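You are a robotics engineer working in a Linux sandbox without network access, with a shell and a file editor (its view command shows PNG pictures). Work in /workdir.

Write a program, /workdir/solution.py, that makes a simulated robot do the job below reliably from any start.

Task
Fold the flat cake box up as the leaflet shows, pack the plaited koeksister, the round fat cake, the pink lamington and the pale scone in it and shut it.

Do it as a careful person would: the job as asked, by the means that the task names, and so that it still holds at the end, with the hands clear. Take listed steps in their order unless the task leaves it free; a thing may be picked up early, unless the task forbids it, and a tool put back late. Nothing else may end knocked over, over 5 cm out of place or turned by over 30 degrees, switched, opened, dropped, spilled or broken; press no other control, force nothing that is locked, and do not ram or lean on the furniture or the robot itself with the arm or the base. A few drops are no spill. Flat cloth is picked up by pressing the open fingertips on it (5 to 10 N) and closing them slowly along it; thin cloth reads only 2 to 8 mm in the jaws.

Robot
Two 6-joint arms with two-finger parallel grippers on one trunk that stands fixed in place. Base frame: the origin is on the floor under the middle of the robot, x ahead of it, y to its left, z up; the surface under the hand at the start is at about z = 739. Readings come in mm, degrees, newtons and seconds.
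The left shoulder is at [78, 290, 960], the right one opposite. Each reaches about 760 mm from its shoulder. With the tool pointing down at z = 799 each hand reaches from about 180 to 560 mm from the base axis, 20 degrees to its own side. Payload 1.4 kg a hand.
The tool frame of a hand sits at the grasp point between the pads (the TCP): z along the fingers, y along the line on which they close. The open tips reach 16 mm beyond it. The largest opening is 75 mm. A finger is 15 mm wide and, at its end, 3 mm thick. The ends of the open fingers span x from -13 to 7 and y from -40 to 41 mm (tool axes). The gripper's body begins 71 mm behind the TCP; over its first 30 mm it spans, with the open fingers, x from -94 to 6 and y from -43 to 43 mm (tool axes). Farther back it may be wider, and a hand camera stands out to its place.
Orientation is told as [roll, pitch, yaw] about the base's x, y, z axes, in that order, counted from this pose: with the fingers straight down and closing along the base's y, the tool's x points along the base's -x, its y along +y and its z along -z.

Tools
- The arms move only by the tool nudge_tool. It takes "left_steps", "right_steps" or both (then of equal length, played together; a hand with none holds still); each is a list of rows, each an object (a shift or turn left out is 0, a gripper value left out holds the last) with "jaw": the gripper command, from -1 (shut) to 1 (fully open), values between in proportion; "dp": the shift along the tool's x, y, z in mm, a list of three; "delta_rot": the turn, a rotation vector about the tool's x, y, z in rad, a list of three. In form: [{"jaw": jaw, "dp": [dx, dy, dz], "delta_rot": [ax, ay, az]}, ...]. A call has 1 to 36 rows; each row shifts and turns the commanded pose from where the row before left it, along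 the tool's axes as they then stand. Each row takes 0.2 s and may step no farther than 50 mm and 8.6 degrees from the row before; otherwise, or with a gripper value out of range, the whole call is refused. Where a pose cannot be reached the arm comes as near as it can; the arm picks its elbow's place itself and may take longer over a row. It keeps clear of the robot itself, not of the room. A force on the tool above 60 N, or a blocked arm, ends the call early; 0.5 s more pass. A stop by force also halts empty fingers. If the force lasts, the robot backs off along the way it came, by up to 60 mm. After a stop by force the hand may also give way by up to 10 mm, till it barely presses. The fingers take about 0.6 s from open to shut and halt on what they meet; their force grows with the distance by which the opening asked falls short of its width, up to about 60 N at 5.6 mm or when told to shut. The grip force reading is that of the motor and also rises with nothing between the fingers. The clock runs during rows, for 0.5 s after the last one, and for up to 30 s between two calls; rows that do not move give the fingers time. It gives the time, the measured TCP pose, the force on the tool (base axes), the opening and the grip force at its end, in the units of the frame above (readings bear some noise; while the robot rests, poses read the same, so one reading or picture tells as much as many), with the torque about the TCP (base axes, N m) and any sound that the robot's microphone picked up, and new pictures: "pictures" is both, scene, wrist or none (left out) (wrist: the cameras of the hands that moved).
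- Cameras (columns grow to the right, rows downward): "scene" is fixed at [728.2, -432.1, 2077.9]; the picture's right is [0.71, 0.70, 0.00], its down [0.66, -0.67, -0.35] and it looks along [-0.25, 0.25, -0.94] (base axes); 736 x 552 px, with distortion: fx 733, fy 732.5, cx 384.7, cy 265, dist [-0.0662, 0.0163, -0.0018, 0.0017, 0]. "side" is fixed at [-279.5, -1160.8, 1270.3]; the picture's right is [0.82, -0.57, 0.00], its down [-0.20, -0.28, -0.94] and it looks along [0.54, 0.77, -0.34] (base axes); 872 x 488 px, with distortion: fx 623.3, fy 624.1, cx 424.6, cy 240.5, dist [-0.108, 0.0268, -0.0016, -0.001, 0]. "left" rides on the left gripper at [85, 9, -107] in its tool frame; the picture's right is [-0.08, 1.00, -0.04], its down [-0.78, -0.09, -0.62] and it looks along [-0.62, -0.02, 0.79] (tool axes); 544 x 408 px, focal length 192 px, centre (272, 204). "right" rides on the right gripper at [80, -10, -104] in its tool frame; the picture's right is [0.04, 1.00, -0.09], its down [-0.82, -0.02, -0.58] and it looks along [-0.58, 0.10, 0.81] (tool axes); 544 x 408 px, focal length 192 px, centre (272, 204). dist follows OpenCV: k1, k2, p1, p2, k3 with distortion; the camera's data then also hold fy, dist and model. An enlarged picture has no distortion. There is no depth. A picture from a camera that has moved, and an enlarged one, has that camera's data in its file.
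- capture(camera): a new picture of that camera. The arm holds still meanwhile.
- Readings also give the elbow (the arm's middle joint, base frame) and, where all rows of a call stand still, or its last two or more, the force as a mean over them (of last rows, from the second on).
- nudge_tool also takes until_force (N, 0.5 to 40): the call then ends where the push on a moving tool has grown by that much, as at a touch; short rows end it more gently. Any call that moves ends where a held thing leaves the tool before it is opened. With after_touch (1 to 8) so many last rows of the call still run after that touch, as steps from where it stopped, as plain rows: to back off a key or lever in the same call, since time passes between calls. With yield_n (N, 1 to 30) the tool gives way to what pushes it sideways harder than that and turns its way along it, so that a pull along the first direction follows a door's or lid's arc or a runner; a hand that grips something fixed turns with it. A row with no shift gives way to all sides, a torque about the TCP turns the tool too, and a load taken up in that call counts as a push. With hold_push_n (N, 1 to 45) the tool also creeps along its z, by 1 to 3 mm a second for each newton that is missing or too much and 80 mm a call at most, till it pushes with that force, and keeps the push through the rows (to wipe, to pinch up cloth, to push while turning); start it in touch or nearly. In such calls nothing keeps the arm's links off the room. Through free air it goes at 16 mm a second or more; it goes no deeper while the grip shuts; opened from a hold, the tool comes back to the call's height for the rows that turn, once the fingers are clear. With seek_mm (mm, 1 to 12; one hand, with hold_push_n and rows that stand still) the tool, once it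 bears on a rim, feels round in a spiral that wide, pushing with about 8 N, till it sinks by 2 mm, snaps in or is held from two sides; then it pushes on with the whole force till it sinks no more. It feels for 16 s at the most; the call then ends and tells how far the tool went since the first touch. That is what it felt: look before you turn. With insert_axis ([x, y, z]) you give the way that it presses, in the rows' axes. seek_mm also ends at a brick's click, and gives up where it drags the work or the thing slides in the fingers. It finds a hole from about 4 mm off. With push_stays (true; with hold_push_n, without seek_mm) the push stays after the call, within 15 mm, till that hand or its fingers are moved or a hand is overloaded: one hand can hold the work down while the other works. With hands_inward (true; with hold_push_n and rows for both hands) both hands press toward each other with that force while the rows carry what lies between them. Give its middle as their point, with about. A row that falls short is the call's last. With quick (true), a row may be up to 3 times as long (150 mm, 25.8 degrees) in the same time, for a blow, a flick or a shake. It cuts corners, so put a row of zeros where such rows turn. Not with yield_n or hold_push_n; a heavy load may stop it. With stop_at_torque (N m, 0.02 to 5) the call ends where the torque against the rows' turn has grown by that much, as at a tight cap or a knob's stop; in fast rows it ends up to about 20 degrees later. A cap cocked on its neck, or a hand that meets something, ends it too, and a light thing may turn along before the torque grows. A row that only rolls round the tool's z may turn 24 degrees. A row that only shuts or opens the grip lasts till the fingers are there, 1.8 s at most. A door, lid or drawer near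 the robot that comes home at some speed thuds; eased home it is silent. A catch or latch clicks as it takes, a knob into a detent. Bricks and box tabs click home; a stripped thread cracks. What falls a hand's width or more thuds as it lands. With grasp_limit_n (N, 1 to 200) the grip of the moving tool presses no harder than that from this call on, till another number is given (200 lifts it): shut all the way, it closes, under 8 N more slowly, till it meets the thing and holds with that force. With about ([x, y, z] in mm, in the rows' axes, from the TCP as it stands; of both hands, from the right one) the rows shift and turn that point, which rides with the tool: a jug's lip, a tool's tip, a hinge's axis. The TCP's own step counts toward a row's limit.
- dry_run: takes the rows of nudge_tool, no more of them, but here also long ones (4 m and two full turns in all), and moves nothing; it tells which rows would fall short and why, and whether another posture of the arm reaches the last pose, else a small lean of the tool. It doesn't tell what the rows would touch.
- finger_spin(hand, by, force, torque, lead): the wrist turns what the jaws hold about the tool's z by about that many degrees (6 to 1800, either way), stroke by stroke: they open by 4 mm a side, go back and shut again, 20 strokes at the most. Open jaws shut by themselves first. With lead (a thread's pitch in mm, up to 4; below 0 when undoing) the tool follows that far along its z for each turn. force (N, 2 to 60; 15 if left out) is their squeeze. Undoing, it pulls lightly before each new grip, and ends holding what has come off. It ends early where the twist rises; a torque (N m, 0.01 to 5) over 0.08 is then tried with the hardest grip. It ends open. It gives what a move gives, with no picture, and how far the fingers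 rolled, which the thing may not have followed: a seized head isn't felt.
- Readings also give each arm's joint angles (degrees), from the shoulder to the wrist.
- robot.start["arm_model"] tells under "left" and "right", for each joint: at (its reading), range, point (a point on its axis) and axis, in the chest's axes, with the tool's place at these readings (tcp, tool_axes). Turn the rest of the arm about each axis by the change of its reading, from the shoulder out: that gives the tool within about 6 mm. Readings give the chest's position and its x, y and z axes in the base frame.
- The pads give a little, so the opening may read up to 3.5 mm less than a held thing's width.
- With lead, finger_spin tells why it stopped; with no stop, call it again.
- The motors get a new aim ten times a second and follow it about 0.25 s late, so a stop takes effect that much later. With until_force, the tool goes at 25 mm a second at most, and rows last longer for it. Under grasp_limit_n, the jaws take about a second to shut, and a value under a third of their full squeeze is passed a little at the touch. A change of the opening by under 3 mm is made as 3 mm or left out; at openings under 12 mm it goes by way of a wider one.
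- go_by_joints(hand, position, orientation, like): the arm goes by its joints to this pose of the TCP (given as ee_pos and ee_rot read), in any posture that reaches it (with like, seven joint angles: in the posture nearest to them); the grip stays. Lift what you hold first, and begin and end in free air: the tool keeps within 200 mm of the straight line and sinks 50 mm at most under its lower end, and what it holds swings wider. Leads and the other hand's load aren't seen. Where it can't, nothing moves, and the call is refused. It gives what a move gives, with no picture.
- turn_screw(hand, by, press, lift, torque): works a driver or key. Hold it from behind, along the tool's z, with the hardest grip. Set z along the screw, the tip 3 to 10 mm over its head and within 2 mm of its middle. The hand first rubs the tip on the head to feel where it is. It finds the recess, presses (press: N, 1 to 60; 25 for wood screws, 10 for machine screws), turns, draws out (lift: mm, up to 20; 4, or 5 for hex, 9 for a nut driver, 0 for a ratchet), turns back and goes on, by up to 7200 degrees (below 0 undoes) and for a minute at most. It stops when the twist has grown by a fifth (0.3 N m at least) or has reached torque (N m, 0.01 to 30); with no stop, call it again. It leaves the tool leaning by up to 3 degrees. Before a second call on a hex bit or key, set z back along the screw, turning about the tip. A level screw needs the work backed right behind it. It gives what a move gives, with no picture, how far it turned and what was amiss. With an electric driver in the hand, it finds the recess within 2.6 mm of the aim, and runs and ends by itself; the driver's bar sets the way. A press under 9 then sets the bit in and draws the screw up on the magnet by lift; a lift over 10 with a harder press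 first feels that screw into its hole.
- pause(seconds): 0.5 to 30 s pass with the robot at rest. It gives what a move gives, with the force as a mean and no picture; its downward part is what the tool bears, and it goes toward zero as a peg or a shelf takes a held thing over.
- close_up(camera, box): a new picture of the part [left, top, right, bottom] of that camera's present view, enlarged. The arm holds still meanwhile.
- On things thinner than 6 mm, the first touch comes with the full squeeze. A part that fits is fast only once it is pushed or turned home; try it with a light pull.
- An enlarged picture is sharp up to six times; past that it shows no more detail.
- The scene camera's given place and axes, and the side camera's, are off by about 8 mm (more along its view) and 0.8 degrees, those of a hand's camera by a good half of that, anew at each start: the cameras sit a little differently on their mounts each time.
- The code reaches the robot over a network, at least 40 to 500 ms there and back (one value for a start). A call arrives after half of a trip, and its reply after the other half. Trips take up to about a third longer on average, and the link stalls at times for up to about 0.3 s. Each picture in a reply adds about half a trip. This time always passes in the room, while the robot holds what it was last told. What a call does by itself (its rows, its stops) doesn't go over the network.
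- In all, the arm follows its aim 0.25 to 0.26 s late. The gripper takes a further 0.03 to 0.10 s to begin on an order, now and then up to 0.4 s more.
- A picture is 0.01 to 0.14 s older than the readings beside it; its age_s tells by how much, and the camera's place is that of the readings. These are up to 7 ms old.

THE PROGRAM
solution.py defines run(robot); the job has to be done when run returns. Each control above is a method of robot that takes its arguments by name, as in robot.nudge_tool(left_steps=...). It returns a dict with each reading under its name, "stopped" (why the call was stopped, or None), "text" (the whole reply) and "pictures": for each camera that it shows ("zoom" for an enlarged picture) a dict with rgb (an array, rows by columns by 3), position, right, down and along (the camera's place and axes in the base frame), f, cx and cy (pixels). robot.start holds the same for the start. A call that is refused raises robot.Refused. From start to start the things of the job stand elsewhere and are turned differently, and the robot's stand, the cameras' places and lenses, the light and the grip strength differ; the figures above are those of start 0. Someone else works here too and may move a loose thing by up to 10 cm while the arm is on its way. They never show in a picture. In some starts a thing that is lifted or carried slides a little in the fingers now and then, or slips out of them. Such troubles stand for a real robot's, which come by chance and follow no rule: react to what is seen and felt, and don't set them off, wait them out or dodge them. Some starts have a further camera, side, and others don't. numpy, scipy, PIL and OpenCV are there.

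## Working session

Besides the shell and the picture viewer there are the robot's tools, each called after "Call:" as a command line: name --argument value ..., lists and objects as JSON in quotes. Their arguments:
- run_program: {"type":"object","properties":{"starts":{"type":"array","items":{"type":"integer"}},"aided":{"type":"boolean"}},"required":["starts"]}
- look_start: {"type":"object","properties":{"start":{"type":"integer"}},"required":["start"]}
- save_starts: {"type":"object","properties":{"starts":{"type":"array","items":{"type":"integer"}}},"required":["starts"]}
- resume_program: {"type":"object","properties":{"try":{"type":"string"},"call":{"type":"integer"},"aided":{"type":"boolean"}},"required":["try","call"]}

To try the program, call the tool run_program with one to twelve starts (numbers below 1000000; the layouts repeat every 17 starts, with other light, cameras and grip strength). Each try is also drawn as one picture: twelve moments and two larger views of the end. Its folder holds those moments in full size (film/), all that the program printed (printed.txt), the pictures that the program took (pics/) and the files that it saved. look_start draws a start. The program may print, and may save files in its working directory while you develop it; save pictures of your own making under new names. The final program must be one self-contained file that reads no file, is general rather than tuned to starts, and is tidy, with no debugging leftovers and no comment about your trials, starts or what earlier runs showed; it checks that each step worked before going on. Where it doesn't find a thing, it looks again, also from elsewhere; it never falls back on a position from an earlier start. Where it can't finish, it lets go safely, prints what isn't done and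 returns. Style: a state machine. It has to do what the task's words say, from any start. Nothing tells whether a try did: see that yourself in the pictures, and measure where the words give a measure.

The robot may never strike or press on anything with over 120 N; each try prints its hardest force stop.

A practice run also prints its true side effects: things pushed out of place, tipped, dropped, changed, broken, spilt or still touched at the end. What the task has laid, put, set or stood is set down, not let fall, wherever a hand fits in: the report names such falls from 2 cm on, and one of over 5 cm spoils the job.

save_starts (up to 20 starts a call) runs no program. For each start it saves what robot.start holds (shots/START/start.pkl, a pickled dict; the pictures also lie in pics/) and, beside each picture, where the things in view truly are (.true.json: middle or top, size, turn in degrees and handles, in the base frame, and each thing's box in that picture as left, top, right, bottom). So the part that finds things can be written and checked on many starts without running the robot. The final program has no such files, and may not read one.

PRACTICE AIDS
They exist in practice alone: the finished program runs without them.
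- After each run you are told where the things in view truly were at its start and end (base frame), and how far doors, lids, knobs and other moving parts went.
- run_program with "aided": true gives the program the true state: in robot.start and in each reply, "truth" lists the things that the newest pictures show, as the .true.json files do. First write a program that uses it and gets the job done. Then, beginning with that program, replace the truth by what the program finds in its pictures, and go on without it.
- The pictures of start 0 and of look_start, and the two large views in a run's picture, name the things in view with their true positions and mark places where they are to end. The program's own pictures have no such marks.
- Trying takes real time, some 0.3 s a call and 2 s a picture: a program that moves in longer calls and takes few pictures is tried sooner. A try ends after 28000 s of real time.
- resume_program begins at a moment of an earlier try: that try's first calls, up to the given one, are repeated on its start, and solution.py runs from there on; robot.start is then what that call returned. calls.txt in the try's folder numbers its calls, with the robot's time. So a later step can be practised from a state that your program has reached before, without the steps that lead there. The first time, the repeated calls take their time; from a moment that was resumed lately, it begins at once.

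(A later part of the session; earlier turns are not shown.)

```bash
cd /workdir; cat dev/k5_fold.py
```

```text
# ---------------------------------------------------------------- folding card

INNER, MIDDLE, OUTER = -1, 0, 1
PITCHES = (0, 10, -10, 20, 30)
# For each crease: the places along it, and the pitches of the hand, from which to choose.
STANCES = {"near side": ((0, 25, -25), PITCHES), "far side": ((0, 25, -25), PITCHES), "flap": ((0, 25, -25), PITCHES),
           "near wing": ((-15, -30, 0), PITCHES), "far wing": ((15, 30, 0), PITCHES), "top": ((0,), (23,)),
           "inner": ((0, 25, -25), (20, 10, 30)), "front": ((0,), (23, 12, 0))}


class Stance:
    """How a hand stands at a crease. The frame has x along the crease, y toward the panel's edge, z up from the table."""

    def __init__(self, frame, back, pitch):
        self.frame, self.axes = frame, attitude(back, pitch)
        self.tip = TIP + 5.5 * np.clip(pitch / 5, -1, 1) * X

    def step(self, y, z, roll, width=0.0, finger=MIDDLE, inward=0.0, down=0.0):
        """One fingertip at (y, z), the hand leaning inward by roll, and pushing inward and down with so many newtons."""
        part = self.tip + finger * width / 2 * self.axes[1]
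        return Step(self.frame @ placed(turn(X, roll) @ self.axes, (0, y, z), part), width,
                    self.frame[:3, :3] @ (0, -inward, -down), part)

    def place(self, arm, finger):
        """Where one of the arm's fingertips is now, as (y, z)."""
        return apply(inv(self.frame) @ arm.pose, self.tip + finger * arm.width / 2 * self.axes[1])[1:]


def lineage(name):
    return [name, *lineage(PANELS[name][0])] if PANELS[name][0] else []


class Hands:
    """The moves that fold card."""

    def __init__(self, rig, room, box):
        self.rig, self.room, self.box = rig, room, box

    def crease_frame(self, name, along=0.0):
        _, point, axis, outline = PANELS[name]
        middle = point + axis * (along + axis[:2] @ ((outline.min(0) + outline.max(0)) / 2 - point[:2]))
        return self.box.pose @ pose(np.array([axis, cross(Z, axis), Z]).T, middle * (1, 1, 0))

    def edge(self, name):
        """How far out from its crease, and how high above it, a panel's free edge is."""
        last = {"top": "inner", "front": "top"}.get(name, name)
        _, point, axis, outline = PANELS[last]
        corner = outline[np.argmax(outline @ cross(Z, axis)[:2])]
        return apply(inv(self.crease_frame(name)) @ self.box.frames()[last], (*corner, CARD / 2))[1:] - (0, CARD / 2)

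    def slope(self, name):
        return bearing(self.edge(name))

    def expect(self, name, angle):
        self.box.folds.update({"top": 0.35 * angle, "inner": 0.65 * angle} if name == "top" else {name: angle})

    def stance(self, arm, name, steps, choices=None):
        """The easiest way for the arm to stand at a crease and take steps(stance)."""
        (places, pitches, backs), best = (*(choices or STANCES[name]), (180, 0))[:3], (-np.inf, None)
        for (k, along), (m, pitch), back in itertools.product(enumerate(places), enumerate(pitches), backs):
            if best[0] < 14 - 1.5 * (k + m):
                stance = Stance(self.crease_frame(name, along), back, pitch)
                ease = self.room.ease(arm, steps(stance), [n for n in PANELS if name in lineage(n)])
                best = max(best, (min(ease, 14) - 1.5 * (k + m) - 100 * (ease < 0), stance), key=lambda pair: pair[0])
        if best[0] < -50:
            raise OutOfReach("the %s hand can't get at the %s" % (arm.side, name))
        log('stance',name,best[0],apply(inv(self.box.pose),best[1].frame[:3,3]),best[1].axes[:,0]*10)
        return best[1]

    def pry(self, arm, name, most=None, top=38.0, squeeze=12):
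        """Stand one fingertip on the card behind a crease, pinch the panel's edge with the other, and lever it up, if
        need be to a given angle at most."""
        reach, height = self.edge(name)
        inside = np.clip(67 - reach, 11, 16 if height < 6 else 45)
        wide = min(FULL_OPENING, inside + reach + 8)
        lean = -np.degrees(1.5 * CARD / (wide - 8))

        def hand(stance, width, roll, down=0.0, inward=0.0):
            return stance.step(-inside, 0 if down else CARD, roll, width, INNER, inward, down)

        stance = self.stance(arm, name, lambda s: [above(hand(s, wide, lean), height + 22), hand(s, wide, lean, 22),
                                                   hand(s, reach, top - 6, 22)])
        top = min(top, top + arm.joints(hand(stance, reach, top, 22))[1] / 1.5)
        shut = inside * cosd(top) + np.hypot(reach, height) * cosd(most - top) if most and height > 6 else 0
        way = [(15, 70), (13, 40), (1, 20)] if name == "front" else [(0, height + 25)]
        way = [stance.step(out - inside, z, lean, wide, INNER) for out, z in way]
        self.room.go(arm, way[0], grasp_limit_n=FULL_GRIP)
        self.rig.move(arm, way[1:] + [hand(stance, wide, lean, down) for down in (0, 0.1, 20)], 20, rest=1)
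        for _ in range(6):
            width = arm.width
            self.rig.move(arm, [hand(stance, width - 8, lean, 21)], 20, shut, 3, grasp_limit_n=squeeze)
            if width - arm.width < 0.5 or arm.grip > 0.6 * squeeze:
                break
        slow = np.r_[np.arange(lean, 4, 0.5 if height < 6 else 2), np.arange(4, 20, 1.2)] if height < 14 else [4]
        self.rig.move(arm, [hand(stance, arm.width - inside * roll / 55, roll, min(26, 30 - roll / 4.75), 3)
                            for roll in (*slow, *np.arange(top, slow[-1], -5)[::-1])], 30, shut)
        self.rig.wait(3)
        inside = -stance.place(arm, INNER)[0]
        self.rig.move(arm, [hand(stance, arm.width + 15, top - 2, 12), hand(stance, FULL_OPENING, top - 9, 10), hand(stance, FULL_OPENING, 15),
                            above(hand(stance, FULL_OPENING, 5), height + 32)], 20, FULL_OPENING, grasp_limit_n=FULL_GRIP)
        self.expect(name, 24 + 0.85 * np.degrees(np.arctan2(height, reach)))

    def take(self, arm, name, later):
        """Take a raised panel by its faces, in a stance that allows the later steps; gives that and the panel's angle."""
        reach, height = self.edge(name)
        now, length = np.degrees(np.arctan2(height, reach)), np.hypot(reach, height)
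        first = min(max(now - 90, -22), now - 56)
        spread = length * sind(90 + first - now)

        def astride(stance):
            return [stance.step(reach + 11, height + 16, first / 3, reach + 18, OUTER),
                    stance.step(reach + 10, height - 6, first * 0.7, (reach + spread) / 2 + 18, OUTER),
                    stance.step(reach + 8 + (height - 4) * sind(first), max(4, 14 + spread * sind(first)), first, spread + 17, OUTER)]

        stance = self.stance(arm, name, lambda s: astride(s) + later(s))
        self.room.go(arm, astride(stance)[0], grasp_limit_n=FULL_GRIP)
        self.rig.move(arm, astride(stance)[1:], 15)
        self.rig.move(arm, [stance.step(-16 * sind(first), CARD / 2 + 16 * cosd(first), first)], 6, 0, 4, grasp_limit_n=40)
        return stance, first + 90

    def crease_inner(self, arm, angle=128.0):
        """Take the raised inner wall by its faces, and fold it over while its crease is pressed on the table."""
        def hand(stance, fold, down=0.0):
            return stance.step(16 * cosd(fold), CARD / 2 + 16 * sind(fold), fold - 90, down=down)

        stance, now = self.take(arm, "inner", lambda s: [hand(s, 68, 16), hand(s, angle - 4, 16)])
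        self.rig.move(arm, [hand(stance, fold, 16) for fold in np.linspace(now, angle, 12)], 20, rest=1)
        self.rig.wait(4)
        self.rig.move(arm, [hand(stance, fold, 16) for fold in np.linspace(angle, 80, 6)] + [hand(stance, 80)], 20)
        self.rig.move(arm, [hand(stance, 80)] * 3 + [withdrawn(hand(stance, 80), 55)], opening=40, grasp_limit_n=FULL_GRIP)
        self.box.folds.update(top=8.0, inner=0.57 * angle)

    def flatten(self, arm, name, angle, hold=0):
        """Stand one fingertip on the card, and push a standing panel over toward it with the other."""
        reach, height = self.edge(name)
        inside, top = min(67 - reach, 1.12 * np.hypot(reach, height)), 35.0
        first = np.clip(np.degrees(np.arctan2(height, reach)) - 65, -2, 15)

        def hand(stance, width, roll, down=0.0, inward=0.0):
            return stance.step(-inside, 0 if down else CARD, roll, width, INNER, inward, down)

        def pushed(stance, fold):
            roll = np.clip(fold - 72, first, top)
            slant = 90 + roll - fold
            touch = np.hypot(reach, height) * sind(slant) if slant > 0 else inside * sind(roll) * np.tan(np.radians(slant))
            return hand(stance, min(FULL_OPENING, inside * cosd(roll) + touch + 1.5), roll, 24, roll / 9)

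        stance = self.stance(arm, name, lambda s: [above(hand(s, FULL_OPENING, first), 62), hand(s, 20, top - 7, 24)])
        top = min(top, top + arm.joints(pushed(stance, angle))[1] / 1.5)
        self.room.go(arm, above(hand(stance, FULL_OPENING, first), height + 14), grasp_limit_n=FULL_GRIP)
        self.rig.move(arm, [hand(stance, FULL_OPENING, first, down) for down in (0, 0.1, 20)], 20)
        folds = np.arange(angle, np.degrees(np.arctan2(height, reach)) - 10, -7)[::-1]
        for part in np.array_split(folds, 3):
            self.rig.move(arm, [pushed(stance, fold) for fold in part], 30, grasp_limit_n=15)
        if hold:
            self.rig.wait(hold)
        inside = -stance.place(arm, INNER)[0]
        self.rig.move(arm, [hand(stance, width, top - 3, 12) for width in np.linspace(arm.width, FULL_OPENING, 4)[1:]]
                      + [hand(stance, FULL_OPENING, 18, 4), hand(stance, FULL_OPENING, 12), above(hand(stance, FULL_OPENING, 8), 62)], 20)
        self.expect(name, 0.57 * angle)

    def swing_ear(self, arm, name, angle, hold=0):
        """Take a standing ear by its faces, press its side wall on the table so that the box stays, and turn it in."""
        side, _, _, outline = PANELS[name]
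        corner = np.sign(outline[0])
        sense, now = corner[0] * corner[1], self.box.folds[name]
        hinge = self.box.pose @ pose(turn(PANELS[side][2], min(self.box.folds[side] - 90, -1)), np.r_[corner * (SIDE_X, EAR_Y), 0])
        seat = apply(hinge, (0, -35 * corner[1], 0))

        def hand(fold, down=0.0, yaw=None):
            T = hinge @ placed(attitude(180 + sense * ((fold if yaw is None else yaw) - 90)), 39 * heading(90 * corner[1] + sense * fold) + 34 * Z)
            return Step(T, 50, -down * Z, apply(inv(T), seat))

        last = 0.59 * angle
        first = next((fold for fold in np.arange(max(now, -15), 90, 5) if arm.joints(hand(fold))[1] > 4), now)
        self.room.go(arm, above(hand(now, yaw=first), 34), grasp_limit_n=FULL_GRIP)
        self.rig.move(arm, [hand(now, yaw=first), hand(first)])
        now = first
        self.rig.move(arm, [], opening=0, rest=4, grasp_limit_n=45)
        for part in np.array_split(np.linspace(now, angle, 21), 4):
            self.rig.move(arm, [hand(fold, np.clip(fold / 5, 15, 23)) for fold in part], opening=0)
        if hold:
            self.rig.wait(hold)
        self.rig.move(arm, [hand(fold, 15) for fold in np.linspace(angle, last, 9)[1:]] + [hand(last)], opening=0)
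        self.rig.move(arm, [hand(last)] * 3 + [above(hand(last), 34)], opening=36, grasp_limit_n=FULL_GRIP)
        self.expect(name, 0.58 * angle)

    def tuck(self, arm):
        """Push the front wall upright with one fingertip and the inner wall down with the other, and shut the jaws on the
        doubled wall; gives the steps that hold it upright, let it go and leave it."""
        def scoop(stance, front, off=2.5, back=0.0):
            y, z = turn(Z, front)[:2, :2] @ (38, -off) + back * heading(32)[:2]
            return stance.step(y, z, np.interp(front, (50, 90), (-58, -50)), FULL_OPENING, OUTER)

        now = self.box.folds["front"]
        stance = self.stance(arm, "front", lambda s: [scoop(s, now, 10, 32), scoop(s, 90), s.step(-3.4, 22, 0, 9), s.step(8, 80, -20, 50)],
                             ((-50, -40), (37, 30, 22)))
        self.room.go(arm, scoop(stance, now, 10, 32), grasp_limit_n=FULL_GRIP)
        self.rig.guide(arm, [scoop(stance, now, 10, 16), scoop(stance, now, 9)]
                       + [scoop(stance, front) for front in (*np.linspace(now, 94, 5)[1:], 94)]
                       + [stance.step(*row, OUTER) for row in ((-1, 40, -50, 52), (0, 34, -44, 46), (1, 27, -35, 42),
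                                                               (1.5, 21, -24, 37), (1.5, 18, -16, 29))])
        self.rig.move(arm, [stance.step(-7, 18, -9, down=6)], 4, rest=3, grasp_limit_n=12)
        z = stance.place(arm, MIDDLE)[1]
        if arm.width > 35 or z > 34:
            raise Trouble("the inner wall doesn't go down")
        return [stance.step(-3.4, z, 0), stance.step(-3.4, z, 0, 50), stance.step(8, 80, -20, 50)]

    def press_ridge(self, arm):
        """While the other hand holds the doubled wall lightly, press on its ridge till both tabs click into their slots."""
        def steps(pitch, back, x):
            step = Step(self.box.pose @ placed(attitude(back, pitch, -15), (x, WALL_Y - 6, HEIGHT + 6)), 0.0)
            return [above(step, height) for height in (25, 12, 5, 0)] + [step._replace(force=-30 * Z)]

        way = max(itertools.starmap(steps, itertools.product((12, 22, 30), (-95, -120), (45, 60))),
                  key=lambda way: min(22, self.room.ease(arm, way[::4], PANELS)))
        log('ridge',self.room.ease(arm, way[::4], PANELS),apply(inv(self.box.pose)@way[3].pose,TIP),way[0].pose[:3,0]*10)
        self.room.go(arm, way[0], grasp_limit_n=FULL_GRIP)
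        self.rig.guide(arm, way[1:3])
        holder, clicks = self.rig.other(arm), self.rig.clicks

        def press(down, rest):
            self.rig.move(arm, [way[3]._replace(force=self.box.pose[:3, :3] @ (0, -down / 15, -down))], 10, rest=rest)
            log('  W',holder.width,holder.grip)
            return self.rig.clicks >= clicks + 2

        def hold(opening):
            self.rig.move(holder, [], opening=opening, rest=4, grasp_limit_n=FULL_GRIP)
            log('  W',opening,holder.width,holder.grip)

        press(10, 1)
        hold(24)
        any(press(down, rest) for down, rest in ((16, 3), (22, 3), (28, 14)))
        press(3, 4)
        for opening in (12, 10.5, 9.5, 8.5, 7.5, 6.5, 5.5):
            hold(opening + 6)
            hold(opening)
        for opening in (8.5, 7.5, 9.5, 6.5):
            press(3, 3)
            hold(opening + 6)
            hold(opening)
            if any(press(down, 4) for down in (12, 18, 24, 29, 34)):
                hold(16)
                self.rig.wait(2)
                break
        self.rig.move(arm, way[3::-1], 15)
        return self.rig.clicks > clicks

    def pin(self, arm, point, backs):
        """Hold the box on the table by pressing both fingertips on flat card; gives the steps that let it go again."""
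        def steps(back, pitch):
            step = Step(self.box.pose @ placed(attitude(back, pitch), (*point, CARD), TIP + 5.5 * X), FULL_OPENING, -14 * Z)
            return [withdrawn(step, 80), above(step, 0), step]

        way = max(itertools.starmap(steps, itertools.product(backs, (20, 28, 36))), key=lambda way: self.room.ease(arm, way))
        log('pin',self.room.ease(arm, way))
        self.room.go(arm, way[0], grasp_limit_n=FULL_GRIP)
        self.rig.move(arm, way[1:], 15)
        return way[1::-1]

    def roll_in(self, tucker, presser):
        """Roll the inner wall over the ears and lock it."""
        unpin = self.pin(presser, (25, -120), (-90,))
        upright, loose, away = self.tuck(tucker)
        self.rig.move(presser, unpin, 15)
        self.rig.move(tucker, [upright], 6, rest=2, grasp_limit_n=30)
        self.rig.guide(tucker, [upright] * 2)
        self.box.folds.update(front=90.0, top=55.0, inner=120.0)
        locked = self.press_ridge(presser)
        self.rig.move(tucker, [loose] * 3 + [away], grasp_limit_n=FULL_GRIP)
        self.box.folds.update(zip(("front", "top", "inner"), (90.0, 85.0, 95.0) if locked else (52.0, 33.0, 87.0)))

    def on_lid(self, crease, panel, along, off, **folds):
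        """The place (y, z) by a crease of a point that is so far along a panel of the lid, and off its outer face."""
        frame = inv(self.crease_frame(crease)) @ self.box.pose @ panel_poses({**self.box.folds, **folds})[panel]
        return apply(frame, (0, PANELS[panel][1][1] - along, -off))[1:]

    def raise_lid(self, arm, crease=112.0, angle=78.0):
        """Take the raised flap by its faces, crease it, and swing the lid and the back wall up by it."""
        def hand(stance, swing, flap, down=0.0):
            return stance.step(*self.on_lid("flap", "flap", 16, -CARD / 2, back=swing, flap=flap), swing + flap - 90, down=down)

        stance, now = self.take(arm, "flap", lambda s: [hand(s, 0, crease), hand(s, angle, 52)])
        self.rig.move(arm, [hand(stance, 0, flap, 4) for flap in np.linspace(now, crease, 6)], 20, rest=1)
        self.rig.wait(4)
        self.rig.move(arm, [hand(stance, 0, flap) for flap in np.linspace(crease, 66, 5)], 20)
        for part in np.array_split(np.linspace(0, angle, 12), 3):
            self.rig.move(arm, [hand(stance, swing, max(52, 64 - swing)) for swing in part])
        self.rig.wait(4)
        last = 0.52 * angle
        self.rig.move(arm, [hand(stance, swing, 56) for swing in np.linspace(angle, last, 6)])
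        self.rig.move(arm, [hand(stance, last, 62)] * 3 + [withdrawn(hand(stance, last, 62), 50)], opening=50, grasp_limit_n=FULL_GRIP)
        self.box.folds.update(back=28.0, flap=57.0)

    def pin_front(self, arm):
        """Hold the box on the table by pressing on the top of its doubled wall, clear of the flap's way."""
        def steps(stance):
            return [stance.step(-3, HEIGHT + z, -52) for z in (25, 10, 3)] + [stance.step(-3, HEIGHT + 3, -52, down=8)]

        stance = self.stance(arm, "front", steps, ((0,), (20, 30, 10)))
        self.room.go(arm, steps(stance)[0], grasp_limit_n=FULL_GRIP)
        self.rig.move(arm, steps(stance)[1:], 10)
        return [steps(stance)[2], stance.step(10, HEIGHT + 8, -52), stance.step(40, HEIGHT + 15, -52)]

    def lower_lid(self, arm, angle=68.0):
        """Push the lid up with one fingertip and the back wall upright with the other, and roll the lid down."""
        def push(stance, back, lid, along, width=0.0, off=0.0):
            return stance.step(*self.on_lid("back", "lid", along, off, back=back, lid=lid), -66, width, INNER)

        def fork(stance, lid):
            y, z = self.on_lid("back", "lid", 62, 0, back=90, lid=lid) - (0, 36)
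            return stance.step(0, 36, -np.degrees(np.arctan2(z, -y)), FULL_OPENING, OUTER)

        now = self.box.folds["back"], self.box.folds["lid"]
        stance = self.stance(arm, "back", lambda s: [push(s, *now, 105, off=22), push(s, 65, 35, 70, 75), fork(s, 30), fork(s, angle)],
                             ((0,), (30, 20, 40)))
        self.room.go(arm, withdrawn(push(stance, *now, 105, off=22), 45), grasp_limit_n=FULL_GRIP)
        self.rig.move(arm, [push(stance, *now, 105, off=22)], 20)
        self.rig.guide(arm, [push(stance, *np.maximum(now, folds), *rest) for *folds, rest in (
            (0, 0, (100,)), (50, 3, (95,)), (60, 15, (88, 40)), (65, 30, (78, 75)), (72, 40, (68, 75)), (82, 36, (62, 75)))]
                       + [fork(stance, lid) for lid in (32, 40, 48, 55, 62, angle, angle)], 45)
        return stance

    def roll_lid(self, arm, stance, lids):
        def fork(stance, lid):
            y, z = self.on_lid("back", "lid", 68, 0, back=90, lid=lid) - (0, 36)
            return stance.step(0, 36, -np.degrees(np.arctan2(z, -y)), FULL_OPENING, OUTER)

        self.rig.guide(arm, [fork(stance, lid) for lid in lids], 45)

    def tuck_flap(self, arm):
        """Push the flap in with the shut fingers, and lead it down behind the front wall."""
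        y, z = self.on_lid("front", "flap", 27, 1.5)
        stance = self.stance(arm, "front", lambda s: [s.step(y + 18, z + 18, -40), s.step(-14, 58, -40)], ((0,), (20, 30, 40)))
        self.room.go(arm, stance.step(y + 18, z + 18, -40), grasp_limit_n=FULL_GRIP)
        way = [(y + 5, z + 5), *np.linspace((y, z), (-14, 76), 5)[1:], (-14, 74), (-13, 66), (-12, 58)]
        self.rig.guide(arm, [stance.step(*place, -40) for place in way], 60)
        return [stance.step(*place, -40) for place in ((-8, 58), (-3, 58), (5, 59), (25, 66))]

    def slide(self, arm, name, to):
        """Take a standing wall by its faces and slide the box to a pose."""
        angle = self.box.folds[name]

        def steps(stance):
            hold = stance.step(-3.4 if name == "front" else 36 * cosd(angle), 38 * sind(angle), np.clip(angle - 90, -5, 0), 44)
            way = [Step(blend(self.box.pose, to, s) @ inv(self.box.pose) @ hold.pose, 44) for s in (0, 0.33, 0.67, 1)]
            return [above(hold, 45), *way, above(way[-1], 45)]

        way = steps(self.stance(arm, name, steps, ((0, -30, 30), (20, 10, 30, 0, -10))))
        self.room.go(arm, way[0], grasp_limit_n=FULL_GRIP)
        self.rig.move(arm, way[1:2], 15)
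        self.rig.move(arm, [], opening=0, rest=4, grasp_limit_n=40)
        self.rig.move(arm, way[2:-1], 12, 0, rest=2)
        self.rig.move(arm, way[-2:-1] * 3 + way[-1:], opening=44, grasp_limit_n=FULL_GRIP)
        self.box.pose = to

    def coax(self, arm, to):
        """Press both fingertips on the flat card and draw it toward a pose."""
        start, seat = self.box.pose, placed(attitude(180), (-22, 0, CARD))
        self.room.go(arm, above(Step(start @ seat, FULL_OPENING), 25), grasp_limit_n=FULL_GRIP)
        pull = 2.5 * unit(to[:3, 3] - start[:3, 3]) - 6 * Z
        self.rig.move(arm, [Step(start @ seat), Step(start @ seat, force=-6 * Z)], 20)
        self.rig.move(arm, [Step(blend(start, to, s) @ seat, force=pull) for s in (0.25, 0.5, 0.75, 1)], 15, rest=2)
        self.rig.move(arm, [Step(arm.pose), above(Step(arm.pose), 25)], 20)
```

```bash
cd /workdir; cat dev/k7_job.py dev/x5.py
```

```text
# ---------------------------------------------------------------- the job

FOLDING_PLACE, PACKING_PLACE = (412.0, -240.0, 0.0), (402.0, -135.0, -2.0)
WALLS, WINGS = ("near side", "far side"), ("far wing", "near wing")
EARS = ("far back ear", "near back ear", "near front ear", "far front ear")


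class Job:
    """The state machine. Each state is a method that does one step, checks it, and gives the next state."""

    def __init__(self, robot):
        self.rig = Rig(robot)
        self.left, self.right = self.rig.left, self.rig.right
        self.box = Box(shifted(slid(FOLDING_PLACE), TABLE_Z * Z))
        self.folds = self.box.folds
        self.room = Room(self.rig, self.box)
        self.hands, self.packer = Hands(self.rig, self.room, self.box), Packer(self.rig, self.room)
        self.corner = self.tray_home = None
        self.places = {}

    # ---- looking

    def stand_aside(self, points, arms=None):
        for arm in arms or (self.right, self.left):
            step = self.room.lookout(arm, points)
            if np.abs(arm.aim_at(step) - arm.aim).max() > 8:
                self.room.go(arm, step, grasp_limit_n=FULL_GRIP)

    def see_blank(self):
        """Find the flat blank anew; tells whether it lies as it was thought to."""
        self.stand_aside(self.box.points())
        view = self.rig.look("scene", self.box.points(110))
        camera = fit_camera_to_blank(view, inv(search_blank(view, self.box.pose[2, 3])[0]) @ view.pose, level=True)
        if camera is None:
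            raise Trouble("the flat box isn't to be seen")
        before, self.box.pose = self.box.pose, view.pose @ inv(camera)
        log('blank',self.box.pose[:3,3],bearing(self.box.pose[:,0]))
        return np.less(gap(before, self.box.pose), (1.5, 0.5)).all()

    def see_box(self, arms=None):
        arms = arms or (self.right, self.left)
        self.stand_aside(self.box.points(), arms)
        track(self.box, [self.rig.look(name, self.box.points(40)) for name in ("scene", *(arm.side for arm in arms))])

    def see_cakes(self):
        """Find the tray and the cakes anew; where the scene camera misses a cake, the hands' cameras look too."""
        z, fixtures = self.box.pose[2, 3], self.room.fixtures
        around = np.concatenate([apply(fixtures["tray"].pose, lifted(outline_samples(rectangle(TRAY_SIZE + more), 50)[0], 20))
                                 for more in (-90, 0, 200)] + [apply(self.box.pose, lifted(outline_samples(rectangle(140), 30)[0], 20))])
        self.stand_aside(around)
        cakes, kinds = [], [kind for kind, _ in CAKE_SEATS]
        for name in ("scene", *SIDES):
            view = self.rig.look(name, around + 60 * unit(around - around.mean(0)))
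            if name == "scene":
                fixtures["tray"] = find_tray(view, z)
            blocks = self.room.blocks(("bottom", "tray", "wall", *range(len(CAKE_SEATS)))) + list(map(cake_block, cakes))
            for cake in find_cakes(view, kinds, z + CARD, around.min(0) - 100, around.max(0) + 100, blocks):
                cakes.append(cake)
                kinds.remove(cake.kind)
            if not kinds:
                break
        else:
            raise Trouble("the %s isn't to be seen" % kinds[0])
        for k, cake in enumerate(cakes):
            on_tray = (np.abs(apply(inv(fixtures["tray"].pose), cake.pose[:3, 3])) < fixtures["tray"].half).all()
            cake.pose[2, 3] = z + (TRAY_FLOOR if on_tray else CARD)
            fixtures[k] = cake_block(cake)
        return cakes

    def recover(self):
        """Let go with both hands, and see how the box has fared."""
        for arm in (self.left, self.right):
            self.room.let_go(arm)
        if self.left.sightings:
            self.see_box()

    # ---- states

    def look_over(self):
        self.stand_aside(np.array(list(itertools.product(range(270, 700, 70), range(-560, 400, 80), [TABLE_Z]))))
        scene, whole = self.rig.cameras["scene"], self.rig.look("scene")
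        self.box.pose = search_blank(whole, TABLE_Z)[0]
        view = self.rig.look("scene", self.box.points(45))
        camera = fit_camera_to_blank(view, inv(self.box.pose) @ view.pose)
        if camera is None:
            raise Trouble("the flat box isn't to be seen")
        seen = view.pose @ inv(camera)
        self.box.pose = pose(turn(Z, bearing(seen[:, 0])), (*seen[:2, 3], (2 * TABLE_Z + seen[2, 3]) / 3))
        whole.pose = scene.pose = self.box.pose @ camera
        whole.palette = scene.palette = Palette.of_blank(view, camera)
        self.corner, self.room.fixtures = find_fixtures(whole, self.box.pose[2, 3])
        return self.learn_right

    def learn(self, arm, count):
        """Have an arm see the blank from so many places; what it saw while the blank was moved doesn't count."""
        kept = list(arm.sightings)
        survey(self.room, arm, np.r_[FOLDING_PLACE[:2], self.box.pose[2, 3]], count - len(kept))
        if not self.see_blank():
            arm.sightings = kept
            fit_arm(arm)
        return len(arm.sightings) >= 0.7 * count

    def learn_right(self):
        return self.learn_left if self.learn(self.right, 12) else self.learn_right

    def learn_left(self):
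        return self.fold_sides if self.learn(self.left, 10) else self.learn_left

    def put_in_place(self, liked):
        """Slide the box by a standing side wall to a place near the liked one, if it isn't there; tells whether it was slid."""
        walls = [name for name in WALLS if self.folds[name] > 53]
        if liked not in self.places:
            pried = (-137, 0) if liked == FOLDING_PLACE else (-124.5, -220)
            self.places[liked] = Place(self.box, self.room.fixtures, self.corner,
                                       np.r_[apply(self.right.foot, (*liked[:2], TABLE_Z))[:2], liked[2]], pried)
        place = self.places[liked]
        if not walls or place.suits(self.box.pose):
            return False
        log('place',place.pose[:3,3],bearing(place.pose[:,0]))
        first_that_works(walls, lambda name: self.hands.slide(self.right, name, place.pose))
        self.see_box()
        return True

    def stand_up(self, names):
        """Take the panel that is furthest on one step toward standing upright; tells whether all stand."""
        def step(name):
            if self.folds[name] < 53:
                self.hands.pry(self.right, name)
            else:
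                self.hands.flatten(self.right, name, 170, 6)

        names = sorted((name for name in names if self.folds[name] < 90), key=lambda name: -round(self.folds[name] / 10))
        if names:
            first_that_works(names, step)
            self.see_box()
        return not names

    def fold_sides(self):
        done = not self.put_in_place(FOLDING_PLACE) and self.stand_up(WALLS)
        return self.fold_ears if done else self.fold_sides

    def fold_ears(self):
        ears = [name for name in EARS if self.folds[name] < 83]
        if not ears:
            return self.fold_front
        if not self.put_in_place(FOLDING_PLACE):
            self.hands.swing_ear(self.right, ears[0], 158, 6)
            self.see_box()
        return self.fold_ears

    def fold_front(self):
        if self.folds["top"] > 70 and self.folds["front"] + self.folds["top"] + self.folds["inner"] > 262:
            return self.fold_wings
        if self.folds["front"] < 8 and self.hands.slope("top") < 28:
            self.hands.pry(self.right, "top", 75)
        elif self.folds["front"] < 8 and self.hands.slope("top") < 62:
            self.hands.crease_inner(self.right)
        elif self.folds["front"] < 42:
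            self.hands.pry(self.right, "front")
        elif self.put_in_place(PACKING_PLACE):
            return self.fold_front
        else:
            self.hands.roll_in(self.left, self.right)
        self.see_box()
        return self.fold_front

    def fold_wings(self):
        done = not self.put_in_place(PACKING_PLACE) and self.stand_up(WINGS)
        return self.raise_back if done else self.fold_wings

    def raise_back(self):
        if self.folds["back"] > 18:
            return self.pack
        if self.put_in_place(PACKING_PLACE):
            return self.raise_back
        if self.folds["flap"] < 38:
            self.hands.pry(self.right, "flap", 100)
        else:
            out = self.hands.pin(self.left, (-10, 20), (150, 180))
            self.hands.raise_lid(self.right)
            self.rig.move(self.left, out, 15)
        self.see_box()
        return self.raise_back

    def pack(self):
        loose = dict(enumerate(self.see_cakes()))
        seats = []
        for kind, place in CAKE_SEATS:
            seat = self.box.pose @ pose(p=(*place, CARD))
            on_it = [k for k, cake in loose.items() if cake.kind == kind and gap(cake.pose, seat)[0] < 20]
            if on_it:
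                del loose[on_it[0]]
            else:
                seats.append((kind, seat))
        strays = [k for k, cake in loose.items() if (np.abs(apply(inv(self.box.pose), cake.pose[:3, 3])) < EAR_Y).all()]
        moves = [(k, seat) for k, (kind, seat) in itertools.product(strays, seats) if loose[k].kind == kind]
        moves += [(k, seat) for (kind, seat), k in itertools.product(seats, loose) if loose[k].kind == kind and k not in strays]
        for arm, (k, seat) in itertools.product((self.left, self.right), moves):
            block = self.room.fixtures.pop(k)
            holds = self.packer.plan(arm, loose[k], seat)
            if holds:
                self.packer.carry(arm, loose[k], *holds)
                self.see_box()
                return self.pack
            self.room.fixtures[k] = block
        if len(strays) == len(loose):
            return self.put_tray_back
        tray = self.room.fixtures["tray"].pose
        self.tray_home = tray if self.tray_home is None else self.tray_home
        self.packer.shift_tray(self.left, shifted(tray, 70 * unit((ARM_FOOT["left"] - tray[:3, 3]) * (1, 1, 0))))
        return self.pack

    def put_tray_back(self):
        tray = self.room.fixtures["tray"].pose
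        if self.tray_home is not None:
            home = min((self.tray_home, self.tray_home @ slid((0, 0, 180))), key=lambda T: gap(T, tray)[1])
            if np.greater(gap(tray, home), (20, 10)).any():
                self.packer.shift_tray(self.left, home)
                self.see_cakes()
                return self.put_tray_back
        return self.shut

    def shut(self):
        if self.put_in_place(PACKING_PLACE):
            return self.shut
        hands, left, right = self.hands, self.left, self.right
        out = hands.pin_front(left)
        stance = hands.lower_lid(right)
        self.rig.move(left, out, 12)
        self.folds.update(back=88.0, lid=66.0)
        self.see_box([left])
        out = hands.tuck_flap(left)
        stance.frame = hands.crease_frame("back")
        hands.roll_lid(right, stance, (74, 79, 82))
        self.rig.guide(left, out, 60)
        hands.roll_lid(right, stance, (85, 88, 91, 93))
        self.rig.wait(4)
        self.rig.move(right, [Step(shifted(right.pose, (0, -0.4 * up, up))) for up in (0, 5, 15, 40)], 12)
        self.folds.update(back=88.0, lid=92.0, flap=88.0)
        self.see_box()
        return None


def first_that_works(names, step):
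    """Take the step for the first of the names at which the hand can get."""
    for name in names[:-1]:
        try:
            return step(name)
        except OutOfReach:
            continue
    return step(names[-1])
if 'track' in globals(): _track0=track
def track(box,views):
    _REC[-1]['look']=dict(prior=(box.pose.copy(),dict(box.folds)),W=job.W,views=[(v.pose,v.palette.card,v.palette.table) for v in views],true=(job.W@true_box(),true_folds()),
        fresh=[_SHORT[k[14:]] for k,t in _TRUTH.items() if k[14:] in _SHORT and t.get('n',0)>_N[0]-len(views)-2])
    z=box.pose[2,3];box.pose=job.W@true_box();box.pose[2,3]=z;box.folds.update(true_folds())
def main(robot):
    global job
    if not _STATE: job=Job(robot);job.next='look_over';job.count={}
    job.count={};bad=0;job.__dict__.setdefault('places',{});job.rig.__dict__.setdefault('clicks',0)
    while job.next:
        n=job.next;job.count[n]=job.count.get(n,0)+1
        if job.count[n]>LIMIT.get(n,4) or bad>2: print('gave up',n);break
        try: bad and job.recover();s=getattr(job,n)();job.next=s and s.__name__;bad=0
        except Trouble as e: log('TROUBLE',e);print(n,'trouble:',e);bad+=1
        if n=='look_over' and _TRUTH: job.W=job.box.pose@inv(true_box());log('W',apply(job.W,true_box()[:3,3])-true_box()[:3,3],bearing(job.W[:,0]))
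        mark(n if job.next!=n else f'{n}{job.count[n]}')
        if n==STOP and job.next!=n: break
LIMIT={'fold_sides':18,'fold_ears':12,'fold_front':14,'fold_wings':16,'raise_back':8,'pack':12,'shut':2};STOP=None
```

```bash
cd /workdir; cat dev/k3_motion.py
```

```text
# ---------------------------------------------------------------- moving the arms

SIDES = ("left", "right")
TIP = np.array([0.5, 0.0, 16.0])
FULL_OPENING, FULL_GRIP = 75.0, 200
JOINT_GIVE = np.degrees(1 / np.array([80.0, 80.0, 80.0, 12.0, 12.0, 11.0]))
JOINT_PLAY = np.array([0.1, 0.37, 0.25, 0.25, 0.27, 0.2])
LOOKOUT_BEARINGS = {"left": (-40, -20, 0), "right": (-100, -75, -50, -25, 0, 25)}
PLATFORM_CORNER = np.array([168.0, 873.0])
ERROR_MEAN = np.r_[np.zeros(6), 0.05, 0.04, 0.45, 0.6, 0, 0, 0, 0, -0.8, 0, np.zeros(6)]
ERROR_SPREAD = np.r_[0.3, 0.7, 0.7, 2, 2, 3, 0.03, 0.03, 0.15, 0.3, 15, 15, 10, 0.4, 0.7, 1.5, 3, 3, 3, 0.35, 0.35, 0.35]

# A place on a hand's way: its true pose, its opening (None: as before), and the force with which a part of it pushes.
Step = namedtuple("Step", "pose opening force part", defaults=(None, (0, 0, 0), TIP))
Block = namedtuple("Block", "pose half")


class Trouble(Exception):
    """A step did not work out."""


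class OutOfReach(Trouble):
    """A step wasn't begun, as the arm can't take it."""


def attitude(back, pitch=0.0, roll=0.0):
    """Tool axes with the camera side toward the bearing back; pitch swings the tips away from that side."""
    return turn(Z, back + 180) @ TOOL_DOWN @ turn(X, roll) @ turn(Y, -pitch)


def placed(R, point, part=TIP):
    """The tool pose that puts this part of the hand at the point."""
    return pose(R, np.asarray(point, float) - R @ part)


def withdrawn(step, distance):
    return Step(shifted(step.pose, -distance * step.pose[:3, 2]), step.opening)


def above(step, height):
    return Step(shifted(step.pose, height * Z), step.opening)


def block_gap(balls, blocks):
    if not blocks:
        return np.inf
    poses, halves = map(np.array, zip(*blocks))
    over = np.abs((balls[None, :, :3] - poses[:, None, :3, 3]) @ poses[:, :3, :3]) - halves[:, None]
    return (np.linalg.norm(np.maximum(over, 0), axis=2) + np.minimum(over.max(2), 0) - balls[:, 3]).min()


def hidden(eye, balls, points):
    """Which of the points the balls hide from the eye."""
    rays, middles = unit(points - eye), balls[:, :3] - eye
    along = rays @ middles.T
    return ((along > balls[:, 3]) & ((middles ** 2).sum(1) - along ** 2 < balls[:, 3] ** 2)).any(1)


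class Arm:
    """One arm: what it reads, what it was last told, and how its readings differ from the truth."""

    def __init__(self, side, reply):
        self.side = side
        self.note(reply)
        self.opening = FULL_OPENING
        self.play, self.droop = JOINT_PLAY, np.zeros(6)
        self.halt()
        self.told_mount = inv(self.reading) @ View(reply["pictures"][side]).pose
        self.sightings, self.tips = [], []
        self.set_errors(np.zeros(len(ERROR_SPREAD)))

    def set_errors(self, errors):
        """Joint offsets, sag of the joints, and misplacement of the arm's foot and of its camera."""
        self.errors = errors
        values = ERROR_MEAN + errors * ERROR_SPREAD
        self.offsets, self.sag = values[:6], np.r_[0, values[6:10], 0]
        self.foot = pose(p=ARM_FOOT[self.side]) @ small_pose(values[10:16]) @ pose(p=-ARM_FOOT[self.side])
        self.mount = self.told_mount @ small_pose(values[16:22])

    def note(self, reply):
        R = Rotation.from_euler("xyz", reply[self.side + "_ee_rot"], degrees=True).as_matrix() @ TOOL_DOWN
        self.reading = pose(R, reply[self.side + "_ee_pos"])
        self.q = inverse(self.side, self.reading)[0]
        self.force = np.array(reply[self.side + "_wrist_force"], float)
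        self.width, self.grip = reply[self.side + "_width"], reply[self.side + "_grasp_force"]

    def halt(self):
        """After a stop, the motors aim at where they are."""
        self.command, self.aim, self.lead = self.reading, self.q, np.zeros(6)

    def true(self, q, load=0.0):
        """The true pose of the tool at these joint readings."""
        return self.foot @ forward(self.side, q + self.offsets + self.sag * (weight_torques(self.side, q) - load))[0]

    @property
    def pose(self):
        return self.true(self.q, (self.aim - self.q) / JOINT_GIVE)

    def joints(self, step):
        """The joint readings to aim at for a step, and their least distance from a limit."""
        true = inv(self.foot) @ step.pose
        q, margin = inverse(self.side, true)
        aim = free = q - self.offsets - self.sag * weight_torques(self.side, q)
        if np.any(step.force):
            _, points, axes = forward(self.side, q)
            aim = free + (JOINT_GIVE + self.sag) * (np.cross(axes, apply(true, step.part) - points) @ step.force) / 1000
        spare = min((np.minimum(aim, free) - JOINT_LOW).min(), (JOINT_HIGH - np.maximum(aim, free)).min())
        return np.clip(aim, JOINT_LOW, JOINT_HIGH), spare if margin > -6 else min(spare, margin)

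    def aim_at(self, step):
        if self.joints(Step(step.pose))[1] < -5:
            raise Trouble("the %s arm can't reach %s" % (self.side, step.pose[:3, 3].round()))
        return self.joints(step)[0]

    def row(self, aim, opening):
        """The row that takes the joints to aim, leading each by what its friction holds back."""
        self.lead = np.clip(self.lead + 1.5 * (aim - self.aim), self.droop - self.play, self.droop + self.play)
        command = forward(self.side, aim + self.lead)[0]
        step = inv(self.command) @ command
        self.command, self.aim, self.opening = command, aim, opening
        return {"dp": step[:3, 3].tolist(), "delta_rot": log_rot(step[:3, :3]).tolist(),
                "jaw": float(np.clip(2 * opening / FULL_OPENING - 1, -1, 1))}

    def balls(self, q, opening):
        true = q + self.offsets + self.sag * weight_torques(self.side, q)
        balls = arm_balls(self.side, true, hand_balls(opening, self.mount))
        return np.c_[apply(self.foot, balls[:, :3]), balls[:, 3]]

    def body_gap(self, balls):
        """How far the arm keeps from the plate that it stands on, and its hand from its upper link."""
        over = apply(inv(self.foot), balls[:-8, :3])[:, ::2] - PLATFORM_CORNER
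        return min((np.linalg.norm(np.maximum(over, 0), axis=1) + np.minimum(over.max(1), 0) - balls[:-8, 3]).min(),
                   2 * ball_gap(balls[:-23], balls[-8:]))


class Rig:
    """Both arms and the cameras."""

    def __init__(self, robot):
        self.robot = robot
        self.reply, self.clicks = robot.start, 0
        self.arms = {side: Arm(side, robot.start) for side in SIDES}
        self.left, self.right = self.arms["left"], self.arms["right"]
        self.cameras = {name: View(robot.start["pictures"][name]) for name in ("scene", *SIDES)}

    def other(self, arm):
        return self.left if arm is self.right else self.right

    def call(self, tool, **arguments):
        self.reply = getattr(self.robot, tool)(**arguments)
        self.clicks += sum(line.count("click") for line in self.reply["text"].splitlines() if line.startswith("heard"))
        if "left_ee_pos" in self.reply:
            for arm in self.arms.values():
                arm.note(self.reply)
        return self.reply

    def play(self, arm, stops, speed, rest=0, **options):
        """Take an arm through stops (six joints and the opening), at no more than speed mm a row.

        Card that gives way between the jaws ends a call early; both arms then go on from where they were."""
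        path = [np.r_[arm.aim, arm.opening]]
        for stop in stops:
            fine = np.linspace(path[-1], stop, 9)
            poses = [forward(arm.side, q)[0] for q in fine]
            costs = np.cumsum([0] + [max(np.divide(gap(a, b), (speed, min(7.2, speed / 2)))) + 1e-6
                                     for a, b in zip(poses, poses[1:])])
            shares = np.interp(np.linspace(0, costs[-1], int(costs[-1]) + 2)[1:], costs, np.linspace(0, 1, 9))
            path += list(fine[0] + shares[:, None] * (stop - fine[0]))
        path = path[1:] + path[-1:] * rest
        other = self.other(arm)
        other_stop = np.r_[other.aim, other.opening]
        for first in range(0, len(path), 36):
            rows = [arm.row(stop[:6], stop[6]) for stop in path[first:first + 36]]
            reply = self.call("nudge_tool", **{arm.side + "_steps": rows}, **options)
            if reply["stopped"] or "out of reach" in reply["text"]:
                for halted in (arm, other) if reply["stopped"] else (arm,):
                    halted.halt()
                gave_way = re.search(r"row (\d+).*left the tool", reply["stopped"] or "")
                if not gave_way:
                    raise Trouble("the %s arm stopped: %s" % (arm.side, reply["stopped"] or "out of reach"))
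                self.play(other, [other_stop], 20)
                return self.play(arm, path[first + int(gave_way[1]) - 1:], speed, **options)

    def move(self, arm, steps, speed=25.0, opening=None, rest=0, **options):
        """Take a hand through steps along straight lines; an opening given here holds from the start and for all."""
        arm.opening = arm.opening if opening is None else opening
        stops = [np.r_[arm.aim, arm.opening]]
        for step in steps:
            a, b = forward(arm.side, stops[-1])[0], forward(arm.side, arm.aim_at(step))[0]
            count = int(max(np.divide(gap(a, b), (0.97 * speed, 0.97 * min(7.2, speed / 2))))) + 1
            goal = step.opening if opening is None and step.opening is not None else stops[-1][6]
            stops += [np.r_[inverse(arm.side, blend(a, b, s))[0], stops[-1][6] + s * (goal - stops[-1][6])]
                      for s in np.arange(1, count + 1) / count]
        self.play(arm, stops[1:] or stops, speed, rest, **options)

    def guide(self, arm, steps, strain=30.0, **options):
        """Take a hand through steps against a light load, making up each time for how far it has stayed behind."""
        boost = arm.aim - arm.q
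        for step in steps:
            goal = arm.aim_at(step)
            self.play(arm, [np.r_[goal + boost, arm.opening if step.opening is None else step.opening]], 12, **options)
            boost += 0.8 * (goal - arm.q)
            log('  strain',gap(forward(arm.side, arm.aim)[0], arm.reading)[0],'lag',gap(forward(arm.side, goal)[0], arm.reading)[0])
            if gap(forward(arm.side, goal + boost)[0], arm.reading)[0] > strain:
                self.play(arm, [np.r_[arm.q, arm.opening]], 12)
                raise Trouble("something holds the %s hand back" % arm.side)

    def wait(self, seconds):
        self.call("pause", seconds=seconds)

    def look(self, name, points=None):
        """A new picture from a camera, enlarged to the part that shows these points."""
        camera = self.cameras[name]
        if name in SIDES:
            camera.pose = self.arms[name].pose @ self.arms[name].mount
        if points is None:
            picture = self.call("capture", camera=name)["pictures"][name]
        else:
            size = np.array(camera.rgb.shape[1::-1])
            pixels = np.clip(camera.project(points), 0, size)
            half = size / 2 * max(0.15, (np.ptp(pixels, axis=0) / size).max())
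            middle = np.clip((pixels.min(0) + pixels.max(0)) / 2, half, size - half)
            part = np.r_[middle - half, middle + half].round().astype(int).tolist()
            picture = self.call("close_up", camera=name, box=part)["pictures"]["zoom"]
        view = View(picture, camera.palette)
        view.pose = camera.pose
        return view


class Room:
    """What the arms must keep clear of, and the ways round it."""

    MARGIN = 22.0

    def __init__(self, rig, box):
        self.rig, self.box = rig, box
        self.fixtures = {}
        self.random = np.random.default_rng(0)

    def blocks(self, without=()):
        return [block for name, block in {**self.fixtures, **self.box.blocks()}.items() if name not in without]

    def gauge(self, arm, opening, without=()):
        """A function that tells how far the arm, at given joints, is from everything but the named panels."""
        other = self.rig.other(arm)
        neighbour = other.balls(other.q, other.width)
        neighbour = neighbour[(neighbour[:, 3] > 6) | (np.arange(len(neighbour)) % 4 == 0)]
        blocks = self.blocks(without)

        def clearance(q):
            balls = arm.balls(q, opening)
            return min(block_gap(balls, blocks), (balls[:, 2] - balls[:, 3]).min() - self.box.pose[2, 3],
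                       ball_gap(balls, neighbour) - 10, arm.body_gap(balls) - 5)
        return clearance

    def detours(self, arm, start, goal):
        """Lists of joint stops between start and goal, the plainest first."""
        def raised(q, height):
            return inverse(arm.side, shifted(forward(arm.side, q)[0], height * Z))[0]

        yield []
        for height in (35, 70, 120, 190):
            yield [raised((start + goal) / 2, height)]
            yield [raised(start, height)]
            yield [raised(goal, height)]
            yield [raised(start, height), raised(goal, height)]
        for _ in range(120):
            ends = [raised(q, self.random.uniform(0, 200)) for q in (start, goal)]
            yield [q + self.random.normal(0, (15, 15, 15, 25, 25, 20)) for q in ends]

    def route(self, arm, goal, opening):
        """Joint stops that lead to the goal; the margin tapers off toward ends that are close to something."""
        clearance = self.gauge(arm, opening)
        ends = np.array([clearance(arm.aim), clearance(goal)])
        best = (-np.inf, None)
        for vias in self.detours(arm, arm.aim, goal):
            stops = np.array([arm.aim, *(np.clip(q, JOINT_LOW + 2, JOINT_HIGH - 2) for q in vias), goal])
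            lengths = np.cumsum([0, *np.linalg.norm(np.diff(stops, axis=0) * (6, 4, 5, 3, 3, 2), axis=1)])
            worst = np.inf
            for s in self.random.permutation(np.arange(8, lengths[-1], 16)):
                need = min(self.MARGIN, *(ends - 3 + 0.15 * np.maximum(np.array([s, lengths[-1] - s]) - 40, 0)))
                worst = min(worst, clearance(np.array([np.interp(s, lengths, joint) for joint in stops.T])) - need)
                if worst <= best[0]:
                    break
            if worst > best[0]:
                best = (worst, stops[1:])
            if worst >= 0:
                break
        if best[0] < -10:
            raise Trouble("the %s arm finds no free way" % arm.side)
        return best[1]

    def go(self, arm, step, speed=42.0, **options):
        """Take a hand through free air to a step, slowing down at the end."""
        *stops, goal = self.route(arm, arm.aim_at(step), max(arm.width, step.opening or 0))
        back = [arm.aim, *stops][-1] - goal
        stops += [goal + back * min(0.5, degrees / (np.abs(back).max() + 1e-9)) for degrees in (3, 1, 0)]
        arm.opening = arm.opening if step.opening is None else step.opening
        self.rig.play(arm, [np.r_[q, arm.opening] for q in stops], speed, **options)

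    def let_go(self, arm):
        """Stop pushing, open the jaws as far as the fixtures allow, and draw the hand back from whatever it is at."""
        if self.gauge(arm, arm.width)(arm.q) < 12:
            here = Step(arm.pose)
            way = [here] * 4 + [withdrawn(here, 35), above(withdrawn(here, 35), 35)]
            roomy = block_gap(arm.balls(arm.q, FULL_OPENING), list(self.fixtures.values())) > 5
            self.rig.move(arm, [step for step in way if arm.joints(step)[1] > -5], 15,
                          FULL_OPENING if roomy else min(FULL_OPENING, arm.width + 15), grasp_limit_n=FULL_GRIP)

    def ease(self, arm, steps, without=()):
        """How comfortably the arm can take these steps; below 0 it can't. The fingers may touch anything."""
        plans = [arm.joints(step) for step in steps]
        ease = min(margin for _, margin in plans)
        if ease < 0:
            return ease - 100
        other = self.rig.other(arm)
        neighbour = other.balls(other.q, other.width)
        blocks = self.blocks(without)
        raised = [block for block in blocks if block.pose[2, 3] > self.box.pose[2, 3] + 2 * CARD]
        for step, (aim, _) in zip(steps, plans):
            balls, asked = (arm.balls(q, step.opening or 0) for q in (arm.joints(Step(step.pose))[0], aim))
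            fingers, body = np.split(balls, [2 * len(FINGER_BALLS)])
            ease = min(ease, max(0.5, 8 + block_gap(fingers, raised)))
            ease = min(ease, arm.body_gap(balls) - 6, arm.body_gap(asked) - 6, ball_gap(balls, neighbour) - 12,
                       2 * block_gap(body, blocks) - 4, 2 * ((body[:, 2] - body[:, 3]).min() - self.box.pose[2, 3]) - 10)
        return ease

    def lookout(self, arm, points):
        """A step to wait at, where the arm hides few of the points from the scene camera and its own camera shows many."""
        camera, eye = self.rig.cameras[arm.side], self.rig.cameras["scene"].pose[:3, 3]
        choices = []
        for towards, out, z, swing, pitch in itertools.product(LOOKOUT_BEARINGS[arm.side], (170, 240), (935, 1010),
                                                               (-70, -35, 0, 35, 70), (5, 30)):
            T = placed(attitude(towards + 180 + swing, pitch), ARM_FOOT[arm.side] * (1, 1, 0) + out * heading(towards) + z * Z)
            step = Step(arm.foot @ T, FULL_OPENING)
            q, margin = arm.joints(step)
            if margin > 5:
                balls, lens = arm.balls(q, FULL_OPENING), step.pose @ arm.mount
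                seen = camera.shows(camera.project(points, lens), 12) & ~hidden(lens[:3, 3], balls + (0, 0, 0, 2), points)
                choices.append((seen.mean() - 4 * hidden(eye, balls + (0, 0, 0, 15), points).mean()
                                - np.linalg.norm(lens[:3, 3] - points.mean(0)) / 1000 - np.abs(q - arm.aim).max() / 500, step))
        for _, step in sorted(choices, key=lambda choice: -choice[0]):
            if self.gauge(arm, FULL_OPENING)(arm.joints(step)[0]) > 30:
                return step
        raise Trouble("the %s arm has no room to stand aside" % arm.side)
```

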